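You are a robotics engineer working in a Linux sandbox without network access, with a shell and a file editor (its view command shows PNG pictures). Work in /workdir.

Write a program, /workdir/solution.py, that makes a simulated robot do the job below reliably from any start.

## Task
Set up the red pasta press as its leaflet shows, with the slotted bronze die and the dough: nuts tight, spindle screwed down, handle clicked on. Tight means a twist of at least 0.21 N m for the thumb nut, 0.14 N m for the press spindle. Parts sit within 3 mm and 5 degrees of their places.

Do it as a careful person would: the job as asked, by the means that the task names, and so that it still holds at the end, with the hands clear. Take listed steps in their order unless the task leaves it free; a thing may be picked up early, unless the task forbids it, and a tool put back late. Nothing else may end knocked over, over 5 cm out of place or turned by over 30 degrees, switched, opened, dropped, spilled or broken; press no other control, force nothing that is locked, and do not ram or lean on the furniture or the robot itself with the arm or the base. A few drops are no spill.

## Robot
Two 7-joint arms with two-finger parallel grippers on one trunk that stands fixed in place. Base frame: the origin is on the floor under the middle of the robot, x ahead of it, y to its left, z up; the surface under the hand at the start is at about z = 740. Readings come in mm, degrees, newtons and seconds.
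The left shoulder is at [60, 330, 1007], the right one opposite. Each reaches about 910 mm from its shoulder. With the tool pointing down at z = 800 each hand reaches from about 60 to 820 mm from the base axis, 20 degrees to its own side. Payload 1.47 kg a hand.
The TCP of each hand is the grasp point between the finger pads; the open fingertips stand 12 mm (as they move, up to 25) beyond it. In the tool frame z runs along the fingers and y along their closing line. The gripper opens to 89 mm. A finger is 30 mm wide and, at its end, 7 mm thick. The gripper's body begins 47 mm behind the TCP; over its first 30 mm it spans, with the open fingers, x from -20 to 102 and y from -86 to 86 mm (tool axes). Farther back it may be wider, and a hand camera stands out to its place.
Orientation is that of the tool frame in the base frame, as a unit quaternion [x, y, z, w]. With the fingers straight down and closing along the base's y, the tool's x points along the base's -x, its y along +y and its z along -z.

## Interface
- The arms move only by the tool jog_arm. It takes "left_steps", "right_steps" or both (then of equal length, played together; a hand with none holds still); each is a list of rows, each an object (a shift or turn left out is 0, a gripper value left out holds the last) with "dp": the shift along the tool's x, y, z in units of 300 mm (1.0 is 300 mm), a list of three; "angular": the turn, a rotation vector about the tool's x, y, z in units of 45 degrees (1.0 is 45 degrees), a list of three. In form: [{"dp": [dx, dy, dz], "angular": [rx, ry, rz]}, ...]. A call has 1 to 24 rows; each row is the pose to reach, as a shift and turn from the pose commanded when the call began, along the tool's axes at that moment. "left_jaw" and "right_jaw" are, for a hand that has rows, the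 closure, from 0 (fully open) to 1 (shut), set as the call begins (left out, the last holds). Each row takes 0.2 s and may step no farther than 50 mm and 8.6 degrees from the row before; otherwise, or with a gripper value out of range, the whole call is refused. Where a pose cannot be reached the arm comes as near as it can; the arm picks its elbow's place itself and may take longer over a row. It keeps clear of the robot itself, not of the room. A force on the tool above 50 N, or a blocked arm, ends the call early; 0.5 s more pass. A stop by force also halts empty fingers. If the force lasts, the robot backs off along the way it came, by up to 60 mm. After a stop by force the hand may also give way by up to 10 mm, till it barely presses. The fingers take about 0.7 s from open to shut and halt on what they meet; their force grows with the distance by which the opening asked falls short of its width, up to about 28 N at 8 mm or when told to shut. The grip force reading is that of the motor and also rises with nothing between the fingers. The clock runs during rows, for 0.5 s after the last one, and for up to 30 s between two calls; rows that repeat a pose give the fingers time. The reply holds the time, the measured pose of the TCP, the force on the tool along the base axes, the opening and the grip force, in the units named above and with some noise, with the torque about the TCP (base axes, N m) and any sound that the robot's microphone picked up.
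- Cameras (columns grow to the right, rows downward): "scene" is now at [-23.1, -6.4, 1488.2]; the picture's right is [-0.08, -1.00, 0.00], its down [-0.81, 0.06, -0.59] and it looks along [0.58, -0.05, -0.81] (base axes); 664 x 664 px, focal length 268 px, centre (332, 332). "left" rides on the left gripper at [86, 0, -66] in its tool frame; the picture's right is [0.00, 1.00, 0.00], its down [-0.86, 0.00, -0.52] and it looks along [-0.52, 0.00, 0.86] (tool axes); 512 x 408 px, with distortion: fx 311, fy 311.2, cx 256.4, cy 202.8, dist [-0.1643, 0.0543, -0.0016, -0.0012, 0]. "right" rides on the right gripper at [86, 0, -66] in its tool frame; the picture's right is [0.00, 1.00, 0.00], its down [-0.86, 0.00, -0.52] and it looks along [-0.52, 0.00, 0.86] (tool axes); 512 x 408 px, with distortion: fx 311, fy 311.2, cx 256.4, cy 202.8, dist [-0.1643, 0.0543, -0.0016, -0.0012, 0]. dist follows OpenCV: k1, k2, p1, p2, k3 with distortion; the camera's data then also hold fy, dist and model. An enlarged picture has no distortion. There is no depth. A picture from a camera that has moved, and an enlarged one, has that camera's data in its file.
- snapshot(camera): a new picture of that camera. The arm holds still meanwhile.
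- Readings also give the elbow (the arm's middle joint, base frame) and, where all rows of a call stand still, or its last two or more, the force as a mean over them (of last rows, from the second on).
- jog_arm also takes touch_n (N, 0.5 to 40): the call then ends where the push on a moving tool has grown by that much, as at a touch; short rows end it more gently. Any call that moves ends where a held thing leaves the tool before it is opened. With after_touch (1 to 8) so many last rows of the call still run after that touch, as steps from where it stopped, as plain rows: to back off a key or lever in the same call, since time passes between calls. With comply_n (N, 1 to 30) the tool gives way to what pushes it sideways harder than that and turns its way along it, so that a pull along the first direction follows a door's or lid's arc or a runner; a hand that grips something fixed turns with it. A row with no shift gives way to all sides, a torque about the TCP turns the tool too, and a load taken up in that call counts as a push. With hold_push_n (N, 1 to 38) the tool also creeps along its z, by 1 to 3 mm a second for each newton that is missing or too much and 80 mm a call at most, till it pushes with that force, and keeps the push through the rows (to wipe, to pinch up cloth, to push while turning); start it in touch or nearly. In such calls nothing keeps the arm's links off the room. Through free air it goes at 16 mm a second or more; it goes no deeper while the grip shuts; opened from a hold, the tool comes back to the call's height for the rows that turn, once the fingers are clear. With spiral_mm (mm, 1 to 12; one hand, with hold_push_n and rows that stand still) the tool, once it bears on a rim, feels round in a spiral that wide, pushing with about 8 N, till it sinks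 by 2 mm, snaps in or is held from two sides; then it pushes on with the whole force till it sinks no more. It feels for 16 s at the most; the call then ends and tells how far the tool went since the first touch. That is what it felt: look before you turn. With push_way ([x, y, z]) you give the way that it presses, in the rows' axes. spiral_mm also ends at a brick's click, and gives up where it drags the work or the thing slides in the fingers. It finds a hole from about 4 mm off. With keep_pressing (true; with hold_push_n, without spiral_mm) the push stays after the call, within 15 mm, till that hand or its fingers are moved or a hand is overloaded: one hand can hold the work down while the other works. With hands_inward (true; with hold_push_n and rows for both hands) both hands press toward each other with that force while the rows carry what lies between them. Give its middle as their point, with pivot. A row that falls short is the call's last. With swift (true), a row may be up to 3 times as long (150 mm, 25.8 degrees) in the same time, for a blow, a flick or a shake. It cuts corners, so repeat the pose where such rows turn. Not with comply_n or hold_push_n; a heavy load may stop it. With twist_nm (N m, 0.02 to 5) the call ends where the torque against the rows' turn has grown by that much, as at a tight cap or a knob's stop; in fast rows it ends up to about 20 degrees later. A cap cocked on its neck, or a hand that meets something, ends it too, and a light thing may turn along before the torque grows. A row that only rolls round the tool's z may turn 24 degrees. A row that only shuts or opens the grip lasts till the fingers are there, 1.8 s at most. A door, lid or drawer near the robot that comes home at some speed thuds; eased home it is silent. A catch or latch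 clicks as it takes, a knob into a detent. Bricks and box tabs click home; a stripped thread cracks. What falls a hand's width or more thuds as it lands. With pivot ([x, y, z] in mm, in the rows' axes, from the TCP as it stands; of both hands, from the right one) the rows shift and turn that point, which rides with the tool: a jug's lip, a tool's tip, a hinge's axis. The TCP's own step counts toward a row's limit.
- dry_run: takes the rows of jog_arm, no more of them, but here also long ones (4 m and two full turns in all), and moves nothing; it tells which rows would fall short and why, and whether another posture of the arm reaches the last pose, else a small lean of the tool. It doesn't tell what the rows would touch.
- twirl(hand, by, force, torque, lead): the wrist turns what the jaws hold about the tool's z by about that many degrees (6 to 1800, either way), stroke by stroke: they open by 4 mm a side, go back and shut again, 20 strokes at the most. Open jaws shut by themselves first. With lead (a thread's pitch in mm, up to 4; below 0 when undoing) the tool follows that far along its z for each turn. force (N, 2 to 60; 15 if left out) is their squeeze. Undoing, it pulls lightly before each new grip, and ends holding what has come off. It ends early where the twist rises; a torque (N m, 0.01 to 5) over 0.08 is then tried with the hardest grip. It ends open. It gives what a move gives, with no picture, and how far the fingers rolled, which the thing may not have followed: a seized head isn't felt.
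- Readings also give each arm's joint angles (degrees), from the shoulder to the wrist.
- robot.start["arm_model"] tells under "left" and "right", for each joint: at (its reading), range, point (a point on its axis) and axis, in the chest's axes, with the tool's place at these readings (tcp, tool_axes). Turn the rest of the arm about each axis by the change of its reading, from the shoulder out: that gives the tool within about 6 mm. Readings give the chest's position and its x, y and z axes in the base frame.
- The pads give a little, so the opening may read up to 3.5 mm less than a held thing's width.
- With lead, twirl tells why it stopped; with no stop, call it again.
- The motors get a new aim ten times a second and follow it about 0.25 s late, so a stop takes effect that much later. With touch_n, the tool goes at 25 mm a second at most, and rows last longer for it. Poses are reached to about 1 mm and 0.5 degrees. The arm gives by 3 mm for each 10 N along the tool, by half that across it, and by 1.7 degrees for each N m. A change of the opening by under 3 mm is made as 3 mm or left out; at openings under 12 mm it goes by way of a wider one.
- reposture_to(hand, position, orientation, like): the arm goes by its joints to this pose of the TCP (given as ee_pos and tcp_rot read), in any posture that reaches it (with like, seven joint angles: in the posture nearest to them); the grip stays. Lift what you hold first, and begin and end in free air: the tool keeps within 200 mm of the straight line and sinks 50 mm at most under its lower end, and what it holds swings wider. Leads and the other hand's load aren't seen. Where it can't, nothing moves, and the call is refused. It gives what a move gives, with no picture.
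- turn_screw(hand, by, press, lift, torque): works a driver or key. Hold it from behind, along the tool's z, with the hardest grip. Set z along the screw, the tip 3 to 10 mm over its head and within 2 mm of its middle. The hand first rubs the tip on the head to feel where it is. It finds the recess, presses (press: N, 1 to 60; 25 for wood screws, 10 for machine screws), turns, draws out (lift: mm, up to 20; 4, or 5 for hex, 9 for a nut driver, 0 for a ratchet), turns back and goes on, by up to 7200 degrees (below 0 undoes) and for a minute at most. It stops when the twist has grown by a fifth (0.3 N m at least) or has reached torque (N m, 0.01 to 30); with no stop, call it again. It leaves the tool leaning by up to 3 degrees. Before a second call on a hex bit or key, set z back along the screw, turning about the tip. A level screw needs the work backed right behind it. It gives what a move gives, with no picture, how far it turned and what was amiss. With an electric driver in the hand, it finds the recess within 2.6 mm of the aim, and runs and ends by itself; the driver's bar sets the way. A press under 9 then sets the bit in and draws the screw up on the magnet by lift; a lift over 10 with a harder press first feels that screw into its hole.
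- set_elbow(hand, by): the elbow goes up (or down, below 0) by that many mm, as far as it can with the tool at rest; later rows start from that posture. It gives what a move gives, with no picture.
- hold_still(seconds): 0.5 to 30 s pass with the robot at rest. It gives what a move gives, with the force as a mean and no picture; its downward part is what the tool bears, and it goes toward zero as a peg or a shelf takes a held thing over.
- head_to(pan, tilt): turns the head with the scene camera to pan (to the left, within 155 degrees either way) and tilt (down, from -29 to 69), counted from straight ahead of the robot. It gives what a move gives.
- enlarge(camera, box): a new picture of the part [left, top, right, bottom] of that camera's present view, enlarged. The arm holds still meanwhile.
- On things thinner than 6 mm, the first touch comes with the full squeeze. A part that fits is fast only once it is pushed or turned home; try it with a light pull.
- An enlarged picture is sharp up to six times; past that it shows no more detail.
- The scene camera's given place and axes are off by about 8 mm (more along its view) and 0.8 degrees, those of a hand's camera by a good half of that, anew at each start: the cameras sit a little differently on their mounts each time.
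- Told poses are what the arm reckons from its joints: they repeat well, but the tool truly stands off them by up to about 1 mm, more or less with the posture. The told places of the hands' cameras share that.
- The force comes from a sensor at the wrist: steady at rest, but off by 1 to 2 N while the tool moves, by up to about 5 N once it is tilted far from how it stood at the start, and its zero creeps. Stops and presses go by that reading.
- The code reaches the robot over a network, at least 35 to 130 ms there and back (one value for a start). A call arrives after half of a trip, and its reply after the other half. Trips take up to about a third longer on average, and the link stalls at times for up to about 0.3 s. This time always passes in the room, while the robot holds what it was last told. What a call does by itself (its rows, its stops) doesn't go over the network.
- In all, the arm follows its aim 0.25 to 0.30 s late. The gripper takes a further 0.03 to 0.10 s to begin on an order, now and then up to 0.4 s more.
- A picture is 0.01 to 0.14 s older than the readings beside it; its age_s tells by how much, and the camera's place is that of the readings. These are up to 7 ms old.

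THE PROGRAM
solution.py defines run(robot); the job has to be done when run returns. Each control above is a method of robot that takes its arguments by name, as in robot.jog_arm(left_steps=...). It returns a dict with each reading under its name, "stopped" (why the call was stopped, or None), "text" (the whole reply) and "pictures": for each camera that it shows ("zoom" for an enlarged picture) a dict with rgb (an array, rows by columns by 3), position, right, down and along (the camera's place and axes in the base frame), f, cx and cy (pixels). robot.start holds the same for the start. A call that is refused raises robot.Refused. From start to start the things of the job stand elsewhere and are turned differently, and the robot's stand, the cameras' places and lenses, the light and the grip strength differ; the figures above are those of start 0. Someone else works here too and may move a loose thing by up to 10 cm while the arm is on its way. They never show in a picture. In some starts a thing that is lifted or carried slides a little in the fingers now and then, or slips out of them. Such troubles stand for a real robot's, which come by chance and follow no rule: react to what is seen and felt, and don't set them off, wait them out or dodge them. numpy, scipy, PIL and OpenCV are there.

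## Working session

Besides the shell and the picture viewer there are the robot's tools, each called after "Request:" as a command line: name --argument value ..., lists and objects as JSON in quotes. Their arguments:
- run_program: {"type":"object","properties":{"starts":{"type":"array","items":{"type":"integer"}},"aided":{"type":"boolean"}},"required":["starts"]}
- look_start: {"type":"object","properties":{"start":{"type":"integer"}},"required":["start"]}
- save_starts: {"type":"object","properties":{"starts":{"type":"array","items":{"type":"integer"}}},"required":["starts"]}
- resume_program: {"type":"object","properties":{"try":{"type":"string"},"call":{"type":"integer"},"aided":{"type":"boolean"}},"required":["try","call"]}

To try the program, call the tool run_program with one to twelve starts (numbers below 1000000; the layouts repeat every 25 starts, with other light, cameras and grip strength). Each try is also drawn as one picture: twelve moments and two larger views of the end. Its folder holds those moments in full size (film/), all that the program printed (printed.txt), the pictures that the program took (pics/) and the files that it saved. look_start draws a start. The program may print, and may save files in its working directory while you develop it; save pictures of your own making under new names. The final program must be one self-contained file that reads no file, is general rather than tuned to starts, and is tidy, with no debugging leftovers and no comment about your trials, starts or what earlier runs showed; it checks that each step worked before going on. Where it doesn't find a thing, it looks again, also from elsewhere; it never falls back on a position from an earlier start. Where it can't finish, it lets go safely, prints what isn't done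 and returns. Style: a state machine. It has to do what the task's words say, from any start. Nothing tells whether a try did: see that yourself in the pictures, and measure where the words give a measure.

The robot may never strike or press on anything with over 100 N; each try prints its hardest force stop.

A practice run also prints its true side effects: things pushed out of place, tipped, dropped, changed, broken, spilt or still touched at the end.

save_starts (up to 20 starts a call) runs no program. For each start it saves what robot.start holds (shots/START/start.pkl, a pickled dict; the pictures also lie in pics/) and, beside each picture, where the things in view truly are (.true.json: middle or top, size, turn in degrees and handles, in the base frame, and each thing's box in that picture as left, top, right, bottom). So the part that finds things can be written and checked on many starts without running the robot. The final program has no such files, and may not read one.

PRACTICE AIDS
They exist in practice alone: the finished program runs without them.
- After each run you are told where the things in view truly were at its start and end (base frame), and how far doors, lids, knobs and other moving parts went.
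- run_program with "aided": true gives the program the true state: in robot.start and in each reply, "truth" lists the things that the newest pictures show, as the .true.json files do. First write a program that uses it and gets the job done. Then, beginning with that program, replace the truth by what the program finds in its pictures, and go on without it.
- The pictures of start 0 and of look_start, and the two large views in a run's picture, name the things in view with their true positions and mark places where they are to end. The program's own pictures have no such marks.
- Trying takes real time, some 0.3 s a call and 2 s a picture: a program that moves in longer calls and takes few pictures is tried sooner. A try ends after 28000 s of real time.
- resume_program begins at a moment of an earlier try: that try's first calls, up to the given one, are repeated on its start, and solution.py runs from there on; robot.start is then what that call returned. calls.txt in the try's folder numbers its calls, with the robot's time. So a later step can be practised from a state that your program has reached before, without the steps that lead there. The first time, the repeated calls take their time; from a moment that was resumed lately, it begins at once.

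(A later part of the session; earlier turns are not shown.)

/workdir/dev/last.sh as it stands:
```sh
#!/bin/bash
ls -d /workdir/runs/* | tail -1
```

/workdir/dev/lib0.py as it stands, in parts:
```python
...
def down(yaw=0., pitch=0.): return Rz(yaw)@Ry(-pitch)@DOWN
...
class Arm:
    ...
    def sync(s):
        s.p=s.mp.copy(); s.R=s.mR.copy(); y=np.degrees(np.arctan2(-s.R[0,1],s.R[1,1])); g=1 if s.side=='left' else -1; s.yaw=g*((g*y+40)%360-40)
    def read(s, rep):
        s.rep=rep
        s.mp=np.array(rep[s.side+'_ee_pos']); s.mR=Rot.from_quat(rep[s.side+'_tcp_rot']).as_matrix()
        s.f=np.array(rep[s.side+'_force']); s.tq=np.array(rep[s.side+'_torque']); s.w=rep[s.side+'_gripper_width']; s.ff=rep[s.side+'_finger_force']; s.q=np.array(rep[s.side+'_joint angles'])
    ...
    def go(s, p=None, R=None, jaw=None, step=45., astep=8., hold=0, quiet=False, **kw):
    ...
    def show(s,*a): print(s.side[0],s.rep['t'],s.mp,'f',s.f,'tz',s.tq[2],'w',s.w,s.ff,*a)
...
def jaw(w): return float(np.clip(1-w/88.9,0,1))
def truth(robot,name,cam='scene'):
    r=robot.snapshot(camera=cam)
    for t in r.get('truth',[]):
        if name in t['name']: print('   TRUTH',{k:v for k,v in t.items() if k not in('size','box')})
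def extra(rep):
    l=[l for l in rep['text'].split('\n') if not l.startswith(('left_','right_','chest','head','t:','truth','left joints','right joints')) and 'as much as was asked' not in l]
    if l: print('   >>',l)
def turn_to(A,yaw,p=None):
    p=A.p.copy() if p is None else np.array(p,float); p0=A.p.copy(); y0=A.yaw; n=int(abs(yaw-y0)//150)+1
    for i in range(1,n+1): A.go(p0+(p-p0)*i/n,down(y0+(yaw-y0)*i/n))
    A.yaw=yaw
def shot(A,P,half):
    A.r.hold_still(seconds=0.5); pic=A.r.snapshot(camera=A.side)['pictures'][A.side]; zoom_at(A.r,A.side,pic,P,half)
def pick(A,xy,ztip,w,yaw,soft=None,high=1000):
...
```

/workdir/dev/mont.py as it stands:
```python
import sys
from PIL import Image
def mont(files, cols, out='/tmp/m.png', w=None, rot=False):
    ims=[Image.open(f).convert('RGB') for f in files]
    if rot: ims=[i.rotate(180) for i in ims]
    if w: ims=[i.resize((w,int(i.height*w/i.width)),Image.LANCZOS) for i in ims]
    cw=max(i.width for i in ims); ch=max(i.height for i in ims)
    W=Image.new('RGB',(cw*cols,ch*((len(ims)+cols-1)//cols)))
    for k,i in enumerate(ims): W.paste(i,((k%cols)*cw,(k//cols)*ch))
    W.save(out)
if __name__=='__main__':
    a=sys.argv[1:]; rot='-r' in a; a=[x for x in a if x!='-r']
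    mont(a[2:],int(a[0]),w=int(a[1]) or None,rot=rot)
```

View /tmp/m.png

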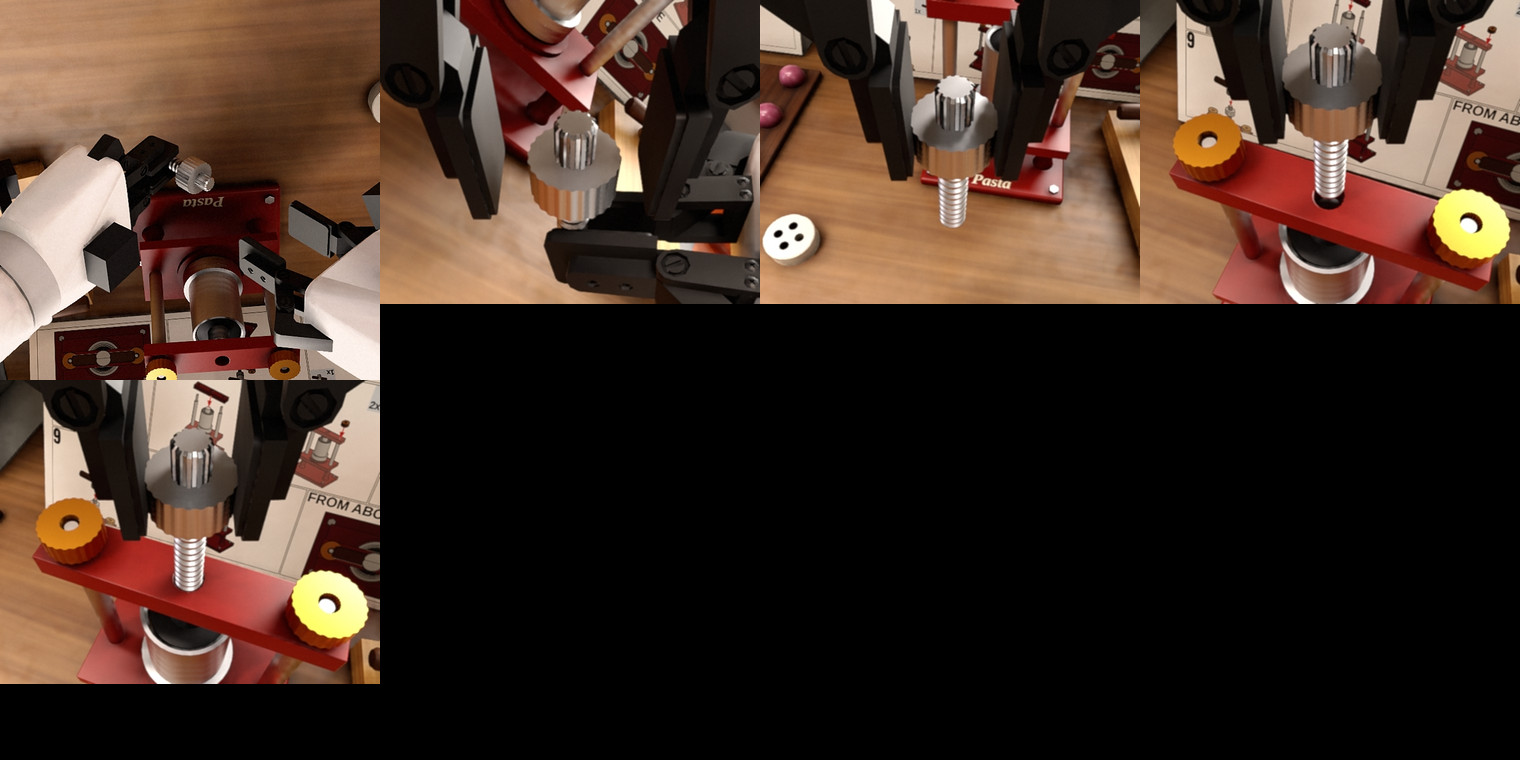

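```bash
cd /workdir; cat dev/lib0.py - > solution.py <<'EOF'
def run(robot):
    L=Arm(robot,'left'); R=Arm(robot,'right')
    C=[640.2,40.6]
    for k in range(6):
        rep=robot.twirl(hand='left',by=720,force=15,torque=0.2,lead=3); L.read(rep); L.sync(); L.show(L.yaw); extra(rep); truth(robot,'spindle','left')
        if rep['stopped']: break
    truth(robot,'piston','left'); shot(L,C+[950],55)
    L.go(C+[1030],down(L.yaw)); L.go([450,300,1030])
    R.go([500,-200,950]); turn_to(R,-260,[600,-141,950]); z=pick(R,[709,-141],770,26,-260,high=880)
    truth(robot,'handle','right')
    R.go([560,-160,880]); turn_to(R,-90,[450,0,880]); R.go([450,0,z-26+5],hold=2); R.go([450,0,z-26-3],touch_n=4,step=2); R.go(jaw=jaw(42),hold=3);  R.go([450,0,900]); truth(robot,'handle','right'); R.go([400,-330,1000])
    z=pick(L,[450,0],744,26,90,high=900); L.go([520,20,1030]); L.go(C+[z+246+6],hold=2); truth(robot,'handle','left'); shot(L,C+[990],55)
    print('MARK')
    extra(L.go(C+[z+246-16],touch_n=4,step=2)); L.go(hold=2); truth(robot,'handle','left'); shot(L,C+[990],55)
EOF
```

```text
(no output)
```

Request:
resume_program --try "012_start0" --call 205 --aided true

```text
start 0: the program ran to its end; ended at 759 s after 54 calls; force stops 0; side effects: pp handle is still touched; picture: runs/013_start0/film.png
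truly, at the start (base frame, mm): slotted bronze die middle [590.0, 172.0, 749.0], turned 7.0 degrees; press barrel middle [673.0, 192.0, 777.0], turned -169.0 degrees; pasta dough middle [717.0, 64.0, 765.0], turned -72.0 degrees; press piston middle [477.0, 146.0, 754.0], turned 152.0 degrees; press bridge middle [377.0, -6.0, 747.0], turned 24.0 degrees; thumb nut middle [566.0, -137.0, 773.0], turned 100.0 degrees; thumb nut middle [577.0, -196.0, 773.0], turned 100.0 degrees; press spindle middle [476.0, -170.0, 752.0], turned -179.0 degrees; press handle middle [709.0, -141.0, 781.0], turned -80.0 degrees; four-hole die middle [495.0, 230.0, 749.0], turned -90.0 degrees; smoked duck chunk middle [499.0, 324.0, 762.0], turned 87.0 degrees; smoked duck chunk middle [573.0, 324.0, 762.0], turned 77.0 degrees; press parts block middle [640.0, -154.0, 758.0], turned -80.0 degrees
truly, at the end (base frame, mm): press barrel middle [641.0, 41.0, 859.0], turned -166.0 degrees; press piston middle [641.0, 41.0, 896.0], turned 152.0 degrees; press bridge middle [640.0, 41.0, 922.0], turned 90.0 degrees; thumb nut middle [640.0, 95.0, 936.0], turned 102.0 degrees; thumb nut middle [640.0, -15.0, 936.0], turned -136.0 degrees; press spindle middle [640.0, 41.0, 948.0], turned -51.0 degrees; press handle middle [640.0, 41.0, 999.0], turned 90.0 degrees; pasta press leaflet middle [865.0, 44.0, 873.0], turned -89.0 degrees; press parts block middle [640.0, -154.0, 758.0], turned -80.0 degrees; four-hole die middle [495.0, 230.0, 749.0], turned -90.0 degrees; napkin middle [682.0, -353.0, 757.0], its own corners [[725.0, -327.0, 741.0], [776.0, -390.0, 741.0], [659.0, -418.0, 741.0], [615.0, -265.0, 741.0]], 27% lying open; halved shallot middle [647.0, 324.0, 760.0], turned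 90.0 degrees; smoked duck chunk middle [573.0, 324.0, 762.0], turned 77.0 degrees; halved shallot middle [721.0, 324.0, 760.0], turned -170.0 degrees; smoked duck chunk middle [499.0, 324.0, 762.0], turned 87.0 degrees; narrow walnut board middle [610.0, 350.0, 745.0], turned -90.0 degrees
[ 708.9 -140.4  794.9] f [-0.5  0.4 -0.3] tz -0.01 w 25.8 27.9 err [-0.1  0.6  0.1] 
r 718.9 [ 708.5 -140.2  825. ] f [-1.   0.2 -1. ] tz -0.01 w 25.8 27.3 err [-0.5  0.8  0.2] 
r 721.1 [ 708.3 -140.4  880.3] f [-0.8  0.4 -0.9] tz -0.01 w 25.8 27.5 err [-0.7  0.6  0.3] 
   TRUTH {'name': 'press handle', 'centre': [709.0, -141.0, 866.0], 'yaw': -80.0, 'tilt': 0, 'foot_top_z': [851.0, 881.0]}
r 722.7 [ 559.5 -159.9  880.3] f [-0.6  0.1 -0.7] tz -0.01 w 25.8 28.3 err [-0.5  0.1  0.3] 
r 725.5 [504.4 -79.7 880.4] f [-0.9  0.2 -1. ] tz -0.01 w 25.8 28.0 err [-0.6  0.3  0.4] 
r 728.4 [449.4   0.1 879.5] f [-0.4  0.2 -0.9] tz 0.0 w 25.8 28.2 err [-0.6  0.1 -0.5] 
r 730.0 [449.    0.5 773.7] f [-0.8  0.2 -0.8] tz -0.01 w 25.8 27.6 err [-1.   0.5 -0.1] 
r 731.4 [449.2   0.2 769. ] f [-0.5  0.5  0. ] tz -0.01 w 25.8 27.9 err [-0.8  0.2  3.2] stopped in row 4 (right hand): the force on the tool changed by as muc
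r 733.2 [449.1   0.2 769. ] f [-0.6  0.4  0. ] tz -0.01 w 42.2 0.1 err [-0.1  0.   0. ] 
r 734.4 [450.3   0.1 899.3] f [-0.5  0.  -0.1] tz -0.01 w 42.2 0.0 err [ 0.3  0.1 -0.7] 
   TRUTH {'name': 'press handle', 'centre': [449.0, 1.0, 755.0], 'yaw': 90.0, 'tilt': 0, 'foot_top_z': [740.0, 770.0]}
r 737.4 [ 401.7 -330.1  999.7] f [-0.6  0.4 -0.1] tz -0.01 w 42.2 0.0 err [ 1.7 -0.1 -0.3] 
l 738.2 [ 450.5  300.3 1030.3] f [ 0.   0.2 -0.2] tz 0.0 w 42.2 0.1 err [0.5 0.3 0.3] 
l 740.5 [450.4   0.2 899.5] f [0.3 0.4 0. ] tz -0.01 w 42.2 0.1 err [ 0.4  0.2 -0.5] 
l 744.3 [449.9   0.1 768. ] f [0.1 0.1 0.1] tz 0.01 w 42.2 0.0 err [-0.1  0.1 -0.8] 
l 746.1 [450.    0.1 768.2] f [0.4 0.2 0.1] tz 0.01 w 25.8 28.2 err [ 0.   0.1 -0.6] 
l 747.5 [449.7   0.6 799. ] f [ 0.2  0.  -0.7] tz 0.0 w 25.8 27.6 err [-0.3  0.6  0.2] 
l 749.9 [449.7   0.2 900. ] f [-0.1  0.  -1.1] tz 0.0 w 25.8 27.8 err [-0.3  0.2  0. ] 
l 751.3 [ 520.5   20.5 1029.3] f [ 0.3  0.2 -0.6] tz 0.0 w 25.8 27.8 err [ 0.5  0.5 -0.7] 
l 752.9 [ 640.9   41.  1020.4] f [ 0.1  0.  -0.8] tz 0.0 w 25.8 28.2 err [ 0.7  0.4 -0.4] 
   TRUTH {'name': 'press handle', 'centre': [641.0, 41.0, 1007.0], 'yaw': 90.0, 'tilt': 0, 'foot_top_z': [992.0, 1022.0]}
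MARK
l 756.1 [ 640.5   41.  1012.7] f [ 0.   0.1 -1. ] tz 0.0 w 25.8 27.8 err [ 0.3  0.4 13.9] stopped in row 7 (left hand): the force on the tool changed by as much
l 757.3 [ 640.5   41.  1012.7] f [ 0.1  0.1 -0.8] tz 0.0 w 25.8 28.3 err [0. 0. 0.] 
   TRUTH {'name': 'press handle', 'centre': [640.0, 41.0, 999.0], 'yaw': 90.0, 'tilt': 0, 'foot_top_z': [984.0, 1014.0]}
```

```bash
cd /workdir; d=$(dev/last.sh); head -22 $d/printed.txt | cut -c1-170; python3 dev/mont.py -r 3 400 $(ls $d/pics/*zoom.png | tail -5); tail -1 $d/calls.txt
```

```text
l 646.6 [639.8  41.  993.1] f [-0.1  0.5  0.2] tz 0.01 w 42.2 0.1 19.338578186370114
   >> ['fingers rolled: 720.0', 'strokes: 5']
   TRUTH {'name': 'press spindle', 'centre': [640.0, 41.0, 956.0], 'yaw': -54.0, 'tilt': 0, 'foot_top_z': [918.0, 994.0]}
l 702.6 [639.9  40.6 985.6] f [0.1 0.3 0.1] tz 0.01 w 42.2 0.0 81.81405867819025
   >> ['fingers rolled: 671.0', 'strokes: 6', 'stopped: the twist at the wrist rose to the torque asked for']
   TRUTH {'name': 'press spindle', 'centre': [640.0, 41.0, 948.0], 'yaw': -51.0, 'tilt': 0, 'foot_top_z': [910.0, 986.0]}
   TRUTH {'name': 'press piston', 'centre': [641.0, 41.0, 896.0], 'yaw': 152.0, 'tilt': 0, 'foot_top_z': [882.0, 910.0]}
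l 704.8 [ 640.3   40.9 1027.8] f [ 0.1  0.  -1.1] tz 0.01 w 42.2 0.2 err [ 0.1  0.3 -2.2] 
l 707.1 [ 450.2  300.1 1030.3] f [ 0.   0.1 -0.4] tz 0.01 w 42.2 0.1 err [0.2 0.1 0.3] 
r 708.9 [ 500.3 -199.6  950. ] f [-0.7  0.1  0.3] tz 0.0 w 25.5 0.1 err [0.3 0.4 0. ] 
r 710.1 [ 599.7 -140.4  950. ] f [-0.7  0.2  0.2] tz -0.02 w 25.5 0.0 err [-0.3  0.6  0. ] 
r 710.9 [ 599.3 -140.6  950. ] f [-0.6  0.4 -0.3] tz -0.01 w 25.5 0.2 err [-0.7  0.4  0. ] 
r 712.1 [ 708.9 -139.9  881.8] f [-0.5  0.7  0.8] tz -0.01 w 25.5 0.1 err [-0.1  1.1  1.8] 
r 715.7 [ 708.8 -140.5  794.9] f [-0.6  0.4 -0.1] tz -0.01 w 41.4 0.1 err [-0.2  0.5  0.1] 
r 717.5 [ 708.9 -140.4  794.9] f [-0.5  0.4 -0.3] tz -0.01 w 25.8 27.9 err [-0.1  0.6  0.1] 
r 718.9 [ 708.5 -140.2  825. ] f [-1.   0.2 -1. ] tz -0.01 w 25.8 27.3 err [-0.5  0.8  0.2] 
r 721.1 [ 708.3 -140.4  880.3] f [-0.8  0.4 -0.9] tz -0.01 w 25.8 27.5 err [-0.7  0.6  0.3] 
   TRUTH {'name': 'press handle', 'centre': [709.0, -141.0, 866.0], 'yaw': -80.0, 'tilt': 0, 'foot_top_z': [851.0, 881.0]}
r 722.7 [ 559.5 -159.9  880.3] f [-0.6  0.1 -0.7] tz -0.01 w 25.8 28.3 err [-0.5  0.1  0.3] 
r 725.5 [504.4 -79.7 880.4] f [-0.9  0.2 -1. ] tz -0.01 w 25.8 28.0 err [-0.6  0.3  0.4] 
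r 728.4 [449.4   0.1 879.5] f [-0.4  0.2 -0.9] tz 0.0 w 25.8 28.2 err [-0.6  0.1 -0.5] 
r 730.0 [449.    0.5 773.7] f [-0.8  0.2 -0.8] tz -0.01 w 25.8 27.6 err [-1.   0.5 -0.1] 
259 758.6 s enlarge
```

View /tmp/m.png

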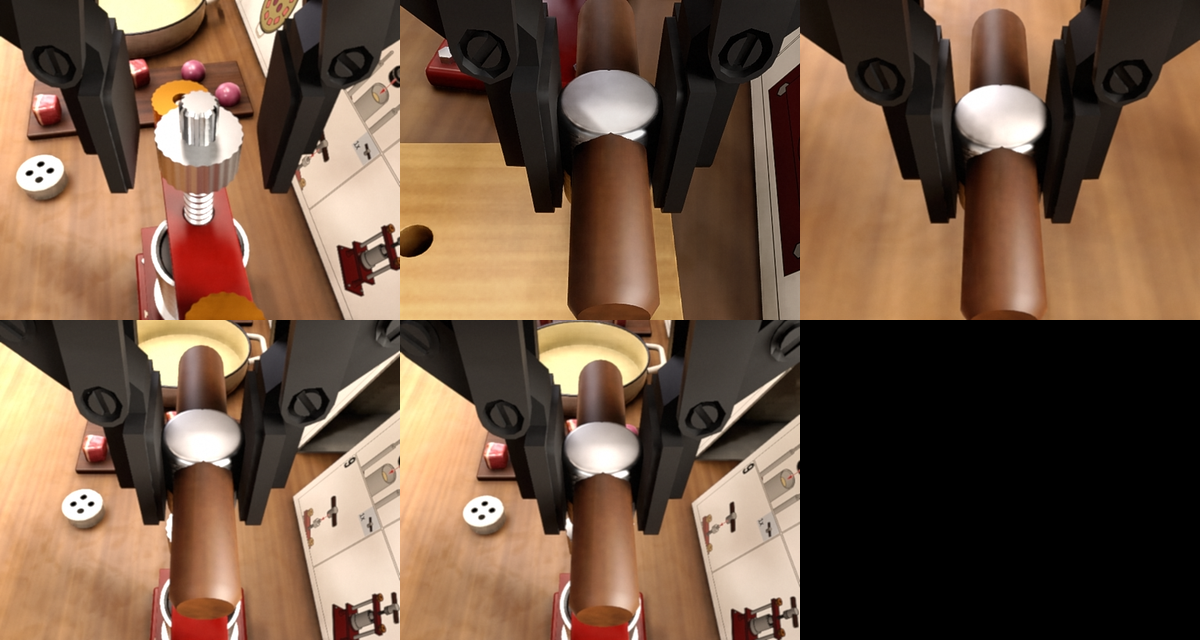

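```bash
cd /workdir; cat dev/lib0.py - > solution.py <<'EOF'
def run(robot):
    L=Arm(robot,'left'); R=Arm(robot,'right')
    C=[640.2,40.6]
    for n in (6,12,18,24,30,36):
        rep=L.go(hold=8,hold_push_n=n); L.sync(); extra(rep); truth(robot,'handle','left'); print([k for k in rep if not k.startswith(('left_','right_'))])
        if L.mp[2]<1002: break
    truth(robot,'spindle','left')
    L.go(L.p+[0,0,3],hold=3); truth(robot,'handle','left')
    L.go(L.p+[0,0,2],hold=3); truth(robot,'handle','left')
    L.go(L.p+[0,0,-4],hold=3); truth(robot,'handle','left')
    L.go(jaw=jaw(45),hold=3); L.go(C+[1050]); L.go([500,100,1080]);turn_to(L,0); shot(L,C+[950],80); truth(robot,'press','left')
EOF
```

```text
(no output)
```

Request:
resume_program --try "013_start0" --call 259 --aided true

```text
start 0: the program ran to its end; ended at 781 s after 21 calls; force stops 0; side effects: none; picture: runs/014_start0/film.png
truly, at the start (base frame, mm): slotted bronze die middle [590.0, 172.0, 749.0], turned 7.0 degrees; press barrel middle [673.0, 192.0, 777.0], turned -169.0 degrees; pasta dough middle [717.0, 64.0, 765.0], turned -72.0 degrees; press piston middle [477.0, 146.0, 754.0], turned 152.0 degrees; press bridge middle [377.0, -6.0, 747.0], turned 24.0 degrees; thumb nut middle [566.0, -137.0, 773.0], turned 100.0 degrees; thumb nut middle [577.0, -196.0, 773.0], turned 100.0 degrees; press spindle middle [476.0, -170.0, 752.0], turned -179.0 degrees; press handle middle [709.0, -141.0, 781.0], turned -80.0 degrees; four-hole die middle [495.0, 230.0, 749.0], turned -90.0 degrees; smoked duck chunk middle [499.0, 324.0, 762.0], turned 87.0 degrees; smoked duck chunk middle [573.0, 324.0, 762.0], turned 77.0 degrees; press parts block middle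 [640.0, -154.0, 758.0], turned -80.0 degrees
truly, at the end (base frame, mm): press barrel middle [641.0, 41.0, 859.0], turned -166.0 degrees; press piston middle [641.0, 41.0, 896.0], turned 152.0 degrees; press bridge middle [640.0, 41.0, 922.0], turned 90.0 degrees; thumb nut middle [640.0, 95.0, 936.0], turned 102.0 degrees; thumb nut middle [640.0, -15.0, 936.0], turned -136.0 degrees; press spindle middle [640.0, 41.0, 948.0], turned -51.0 degrees; press handle middle [640.0, 41.0, 991.0], turned 90.0 degrees; four-hole die middle [495.0, 230.0, 749.0], turned -90.0 degrees; napkin middle [682.0, -353.0, 757.0], its own corners [[725.0, -327.0, 741.0], [776.0, -390.0, 741.0], [659.0, -418.0, 741.0], [615.0, -265.0, 741.0]], 27% lying open; press parts block middle [640.0, -154.0, 758.0], turned -80.0 degrees; smoked duck chunk middle [499.0, 324.0, 762.0], turned 87.0 degrees; smoked duck chunk middle [573.0, 324.0, 762.0], turned 77.0 degrees; halved shallot middle [647.0, 324.0, 760.0], turned 90.0 degrees; smoked duck chunk middle [536.0, 376.0, 762.0], turned -103.0 degrees; narrow walnut board middle [610.0, 350.0, 745.0], turned -90.0 degrees; smoked duck chunk middle [610.0, 376.0, 762.0], turned 104.0 degrees
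r [ 0.  -0.1 -0.1] 
   TRUTH {'name': 'press handle', 'centre': [641.0, 41.0, 991.0], 'yaw': 90.0, 'tilt': 0, 'foot_top_z': [976.0, 1006.0]}
['stopped', 'text', 't', "left joints allow a turn about the tool's z of", 'chest position', 'chest axes', 'head pan, tilt', 'truth', 'pictures']
l 766.0 [ 640.3   40.7 1000.8] f [-3.7  1.3 15.5] tz 0.01 w 25.8 28.1 err [-0.2  0.  -3.1] 
   TRUTH {'name': 'press handle', 'centre': [641.0, 41.0, 991.0], 'yaw': 90.0, 'tilt': 0, 'foot_top_z': [976.0, 1006.0]}
['stopped', 'text', 't', "left joints allow a turn about the tool's z of", 'chest position', 'chest axes', 'head pan, tilt', 'truth', 'pictures']
   TRUTH {'name': 'press spindle', 'centre': [640.0, 41.0, 948.0], 'yaw': -51.0, 'tilt': 0, 'foot_top_z': [910.0, 986.0]}
l 767.5 [ 640.4   40.8 1000.8] f [-3.2  0.9 12. ] tz 0.01 w 25.8 27.9 err [ 0.1  0.1 -3. ] 
   TRUTH {'name': 'press handle', 'centre': [641.0, 41.0, 991.0], 'yaw': 90.0, 'tilt': 0, 'foot_top_z': [976.0, 1006.0]}
l 769.0 [ 640.4   40.8 1000.8] f [-2.5  0.4  9.6] tz 0.0 w 25.8 27.6 err [ 0.1  0.1 -5. ] 
   TRUTH {'name': 'press handle', 'centre': [641.0, 41.0, 991.0], 'yaw': 90.0, 'tilt': 0, 'foot_top_z': [976.0, 1006.0]}
l 770.5 [ 640.4   40.8 1000.7] f [-3.5  1.2 14.4] tz 0.01 w 25.8 27.9 err [ 0.1  0.1 -1.1] 
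   TRUTH {'name': 'press handle', 'centre': [641.0, 41.0, 991.0], 'yaw': 90.0, 'tilt': 0, 'foot_top_z': [976.0, 1006.0]}
l 772.8 [ 640.9   40.4 1000.6] f [ 0.2  0.1 -0.1] tz 0.01 w 45.2 0.1 err [ 0.6 -0.3 -1.2] 
l 773.9 [ 640.9   40.7 1036.4] f [0.5 0.3 0. ] tz 0.0 w 45.2 0.1 err [  0.7   0.1 -13.6] 
l 776.1 [ 500.1   99.9 1079.8] f [0.2 0.  0.1] tz 0.01 w 45.2 0.0 err [ 0.1 -0.1 -0.2] 
l 779.9 [ 500.3   99.7 1079.4] f [ 0.2  0.  -0.2] tz 0.01 w 45.2 0.0 err [ 0.3 -0.3 -0.6] 
   TRUTH {'name': 'press barrel', 'centre': [641.0, 41.0, 859.0], 'yaw': -166.0, 'tilt': 0, 'foot_top_z': [822.0, 897.0]}
   TRUTH {'name': 'press piston', 'centre': [641.0, 41.0, 896.0], 'yaw': 152.0, 'tilt': 0, 'foot_top_z': [882.0, 910.0]}
   TRUTH {'name': 'press bridge', 'centre': [640.0, 41.0, 922.0], 'yaw': 90.0, 'tilt': 0, 'foot_top_z': [915.0, 929.0]}
   TRUTH {'name': 'press spindle', 'centre': [640.0, 41.0, 948.0], 'yaw': -51.0, 'tilt': 0, 'foot_top_z': [910.0, 986.0]}
   TRUTH {'name': 'press handle', 'centre': [640.0, 41.0, 991.0], 'yaw': 90.0, 'tilt': 0, 'foot_top_z': [976.0, 1006.0]}
   TRUTH {'name': 'press parts block', 'centre': [640.0, -154.0, 758.0], 'yaw': -80.0, 'tilt': 0, 'foot_top_z': [740.0, 776.0]}
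```

```bash
cd /workdir; d=$(dev/last.sh); head -8 $d/printed.txt | cut -c1-200
```

```text
l 761.0 [ 640.5   40.8 1004. ] f [-1.1  0.5  5. ] tz 0.0 w 25.8 27.8 err [ 0.1 -0.2 -8.7] 
   TRUTH {'name': 'press handle', 'centre': [640.0, 41.0, 991.0], 'yaw': 90.0, 'tilt': 0, 'foot_top_z': [976.0, 1006.0]}
['stopped', 'text', 't', "left joints allow a turn about the tool's z of", 'chest position', 'chest axes', 'head pan, tilt', 'truth', 'pictures']
l 763.5 [ 640.5   40.7 1003.9] f [-2.5  1.6 10.6] tz 0.0 w 25.8 27.8 err [ 0.  -0.1 -0.1] 
   TRUTH {'name': 'press handle', 'centre': [641.0, 41.0, 991.0], 'yaw': 90.0, 'tilt': 0, 'foot_top_z': [976.0, 1006.0]}
['stopped', 'text', 't', "left joints allow a turn about the tool's z of", 'chest position', 'chest axes', 'head pan, tilt', 'truth', 'pictures']
l 766.0 [ 640.3   40.7 1000.8] f [-3.7  1.3 15.5] tz 0.01 w 25.8 28.1 err [-0.2  0.  -3.1] 
   TRUTH {'name': 'press handle', 'centre': [641.0, 41.0, 991.0], 'yaw': 90.0, 'tilt': 0, 'foot_top_z': [976.0, 1006.0]}
```

```bash
cd /workdir; cat dev/lib0.py - > solution.py <<'EOF'
def run(robot):
    L=Arm(robot,'left'); R=Arm(robot,'right')
    C=[640.2,40.6]
    rep=L.go(hold=8,hold_push_n=6); L.sync(); extra(rep)
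    L.go(jaw=jaw(40),hold=3); L.go(C+[1040],hold=2); L.sync(); L.go(C+[1038],jaw=1,hold=4); truth(robot,'handle','left')
    L.go(C+[1020],touch_n=3,step=2); truth(robot,'handle','left')
    for n in (10,15,20,25,30,35,38):
        rep=L.go(hold=6,hold_push_n=n); L.sync(); extra(rep); truth(robot,'handle','left')
    print(rep['text'])
    L.go(C+[1050],hold=2);L.sync(); L.go([500,100,1080]);turn_to(L,0); shot(L,C+[970],50); truth(robot,'press','left')
EOF
```

```text
(no output)
```

Request:
resume_program --try "013_start0" --call 259 --aided true

```text
start 0: the program ran to its end; ended at 790 s after 28 calls; force stops 0; side effects: none; picture: runs/015_start0/film.png
truly, at the start (base frame, mm): slotted bronze die middle [590.0, 172.0, 749.0], turned 7.0 degrees; press barrel middle [673.0, 192.0, 777.0], turned -169.0 degrees; pasta dough middle [717.0, 64.0, 765.0], turned -72.0 degrees; press piston middle [477.0, 146.0, 754.0], turned 152.0 degrees; press bridge middle [377.0, -6.0, 747.0], turned 24.0 degrees; thumb nut middle [566.0, -137.0, 773.0], turned 100.0 degrees; thumb nut middle [577.0, -196.0, 773.0], turned 100.0 degrees; press spindle middle [476.0, -170.0, 752.0], turned -179.0 degrees; press handle middle [709.0, -141.0, 781.0], turned -80.0 degrees; four-hole die middle [495.0, 230.0, 749.0], turned -90.0 degrees; smoked duck chunk middle [499.0, 324.0, 762.0], turned 87.0 degrees; smoked duck chunk middle [573.0, 324.0, 762.0], turned 77.0 degrees; press parts block middle [640.0, -154.0, 758.0], turned -80.0 degrees
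truly, at the end (base frame, mm): press barrel middle [641.0, 41.0, 859.0], turned -166.0 degrees; press piston middle [641.0, 41.0, 896.0], turned 152.0 degrees; press bridge middle [640.0, 41.0, 922.0], turned 90.0 degrees; thumb nut middle [640.0, 95.0, 936.0], turned 102.0 degrees; thumb nut middle [640.0, -15.0, 936.0], turned -136.0 degrees; press spindle middle [640.0, 41.0, 948.0], turned -51.0 degrees; press handle middle [640.0, 41.0, 990.0], turned 90.0 degrees; four-hole die middle [495.0, 230.0, 749.0], turned -90.0 degrees; napkin middle [682.0, -353.0, 757.0], its own corners [[725.0, -327.0, 741.0], [776.0, -390.0, 741.0], [659.0, -418.0, 741.0], [615.0, -265.0, 741.0]], 27% lying open; smoked duck chunk middle [499.0, 324.0, 762.0], turned 87.0 degrees; press parts block middle [640.0, -154.0, 758.0], turned -80.0 degrees; smoked duck chunk middle [573.0, 324.0, 762.0], turned 77.0 degrees; halved shallot middle [647.0, 324.0, 760.0], turned 90.0 degrees; smoked duck chunk middle [536.0, 376.0, 762.0], turned -103.0 degrees; narrow walnut board middle [610.0, 350.0, 745.0], turned -90.0 degrees; smoked duck chunk middle [610.0, 376.0, 762.0], turned 104.0 degrees
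1 1028.6] f [-5.4  3.5 30.2] tz 0.0 w 0.0 21.9 err [0.  0.1 0. ] 
   TRUTH {'name': 'press handle', 'centre': [640.0, 41.0, 990.0], 'yaw': 90.0, 'tilt': 0, 'foot_top_z': [975.0, 1005.0]}
l 780.4 [ 640.    41.1 1028.6] f [-6.3  4.5 34.4] tz -0.01 w 0.0 22.2 err [-0.1  0.   0. ] 
   TRUTH {'name': 'press handle', 'centre': [640.0, 41.0, 990.0], 'yaw': 90.0, 'tilt': 0, 'foot_top_z': [974.0, 1005.0]}
l 782.5 [ 639.9   41.1 1028.5] f [-6.6  4.8 38. ] tz -0.02 w 0.0 22.3 err [-0.1  0.  -0.1] 
   TRUTH {'name': 'press handle', 'centre': [640.0, 41.0, 990.0], 'yaw': 90.0, 'tilt': 0, 'foot_top_z': [974.0, 1005.0]}
t: 782.5
left_ee_pos: [639.9, 41.1, 1028.5]
left_tcp_rot: [0.708, -0.706, 0.012, -0.007]
left_force: [-6.6, 4.8, 38.0]
left_mean force: [-6.83, 4.66, 37.5]
left_torque: [0.31, 0.29, -0.02]
left_gripper_width: 0.0
left_finger_force: 22.3
left_joint angles: [16.5, 39.2, 19.2, 53.4, -12.5, 87.6, -58.1]
left_elbow: [269.0, 249.9, 1203.0]
right_ee_pos: [401.0, -329.3, 1000.2]
right_tcp_rot: [0.707, 0.707, 0.001, 0.002]
right_force: [-0.6, 0.2, -0.2]
right_mean force: [-0.61, 0.18, -0.12]
right_torque: [-0.04, -0.09, 0.0]
right_gripper_width: 42.2
right_finger_force: 0.1
right_joint angles: [-22.3, -28.0, 19.0, 136.5, 9.3, 70.3, -98.5]
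right_elbow: [-20.1, -279.0, 1289.0]
left joints allow a turn about the tool's z of: [120.0, -250.0]
chest position: [-0.9, -0.0, 1007.0]
chest axes: [[1.0, 0.0, 0.001], [0.0, 1.0, -0.0001], [-0.001, 0.0001, 1.0]]
head pan, tilt: [-4.6, 54.2]
l 783.8 [ 640.4   40.9 1028.6] f [-4.1  3.  14. ] tz -0.01 w 0.0 22.0 err [  0.2   0.3 -21.4] 
l 786.0 [ 501.7   99.  1070.7] f [0.3 0.2 0.3] tz 0.0 w 0.0 21.6 err [ 1.7 -1.  -9.3] 
l 789.0 [ 502.    98.4 1070.3] f [-0.1  0.2  0. ] tz 0.0 w 0.0 21.6 err [ 2.  -1.6 -9.7] 
   TRUTH {'name': 'press barrel', 'centre': [641.0, 41.0, 859.0], 'yaw': -166.0, 'tilt': 0, 'foot_top_z': [822.0, 897.0]}
   TRUTH {'name': 'press piston', 'centre': [641.0, 41.0, 896.0], 'yaw': 152.0, 'tilt': 0, 'foot_top_z': [882.0, 910.0]}
   TRUTH {'name': 'press bridge', 'centre': [640.0, 41.0, 922.0], 'yaw': 90.0, 'tilt': 0, 'foot_top_z': [915.0, 929.0]}
   TRUTH {'name': 'press spindle', 'centre': [640.0, 41.0, 948.0], 'yaw': -51.0, 'tilt': 0, 'foot_top_z': [910.0, 986.0]}
   TRUTH {'name': 'press handle', 'centre': [640.0, 41.0, 990.0], 'yaw': 90.0, 'tilt': 0, 'foot_top_z': [975.0, 1005.0]}
   TRUTH {'name': 'press parts block', 'centre': [640.0, -154.0, 758.0], 'yaw': -80.0, 'tilt': 0, 'foot_top_z': [740.0, 776.0]}
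```

```bash
cd /workdir; d=$(dev/last.sh); head -20 $d/printed.txt | cut -c1-200; python3 dev/mont.py -r 3 400 $(ls $d/pics/*zoom.png | tail -1)
```

```text
l 761.0 [ 640.6   41.  1004. ] f [-1.   0.5  5. ] tz 0.0 w 25.8 27.8 err [ 0.   0.  -8.6] 
l 763.0 [ 640.6   41.  1004.1] f [ 0.2  0.2 -0.3] tz 0.0 w 39.9 0.0 err [0.  0.  0.1] 
l 764.2 [ 639.9   40.8 1035.7] f [-0.2  0.2 -0.4] tz -0.01 w 39.9 0.0 err [-0.3  0.2 -4.3] 
l 765.8 [ 640.9   40.6 1037.7] f [-0.2  0.  -0.1] tz 0.0 w 0.0 22.3 err [ 0.7  0.  -0.3] 
   TRUTH {'name': 'press handle', 'centre': [640.0, 41.0, 991.0], 'yaw': 90.0, 'tilt': 0, 'foot_top_z': [976.0, 1006.0]}
l 768.0 [ 640.9   41.  1029.8] f [ 0.2 -0.2  0.2] tz 0.0 w 0.0 21.6 err [0.7 0.4 9.8] stopped in row 7 (left hand): the force on the tool changed by as much
   TRUTH {'name': 'press handle', 'centre': [640.0, 41.0, 991.0], 'yaw': 90.0, 'tilt': 0, 'foot_top_z': [976.0, 1006.0]}
l 770.0 [ 640.8   40.9 1029.6] f [-0.7  0.3 10.1] tz 0.0 w 0.0 22.1 err [-0.1 -0.1 -0.2] 
   TRUTH {'name': 'press handle', 'centre': [640.0, 41.0, 991.0], 'yaw': 90.0, 'tilt': 0, 'foot_top_z': [976.0, 1006.0]}
l 772.1 [ 640.8   40.8 1029.5] f [-1.7  1.1 14.7] tz 0.0 w 0.0 21.7 err [ 0.  -0.1 -0.1] 
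   TRUTH {'name': 'press handle', 'centre': [640.0, 41.0, 991.0], 'yaw': 90.0, 'tilt': 0, 'foot_top_z': [976.0, 1006.0]}
l 774.2 [ 640.3   41.  1028.6] f [-4.   2.7 19.5] tz 0.01 w 0.0 22.7 err [-0.5  0.2 -0.9] 
   >> ['heard: snap']
   TRUTH {'name': 'press handle', 'centre': [640.0, 41.0, 990.0], 'yaw': 90.0, 'tilt': 0, 'foot_top_z': [975.0, 1005.0]}
l 776.3 [ 640.1   41.  1028.6] f [-3.2  2.5 24.2] tz 0.0 w 0.0 22.2 err [-0.2  0.   0. ] 
   TRUTH {'name': 'press handle', 'centre': [640.0, 41.0, 990.0], 'yaw': 90.0, 'tilt': 0, 'foot_top_z': [975.0, 1005.0]}
l 778.3 [ 640.1   41.1 1028.6] f [-5.4  3.5 30.2] tz 0.0 w 0.0 21.9 err [0.  0.1 0. ] 
   TRUTH {'name': 'press handle', 'centre': [640.0, 41.0, 990.0], 'yaw': 90.0, 'tilt': 0, 'foot_top_z': [975.0, 1005.0]}
l 780.4 [ 640.    41.1 1028.6] f [-6.3  4.5 34.4] tz -0.01 w 0.0 22.2 err [-0.1  0.   0. ] 
   TRUTH {'name': 'press handle', 'centre': [640.0, 41.0, 990.0], 'yaw': 90.0, 'tilt': 0, 'foot_top_z': [974.0, 1005.0]}
```

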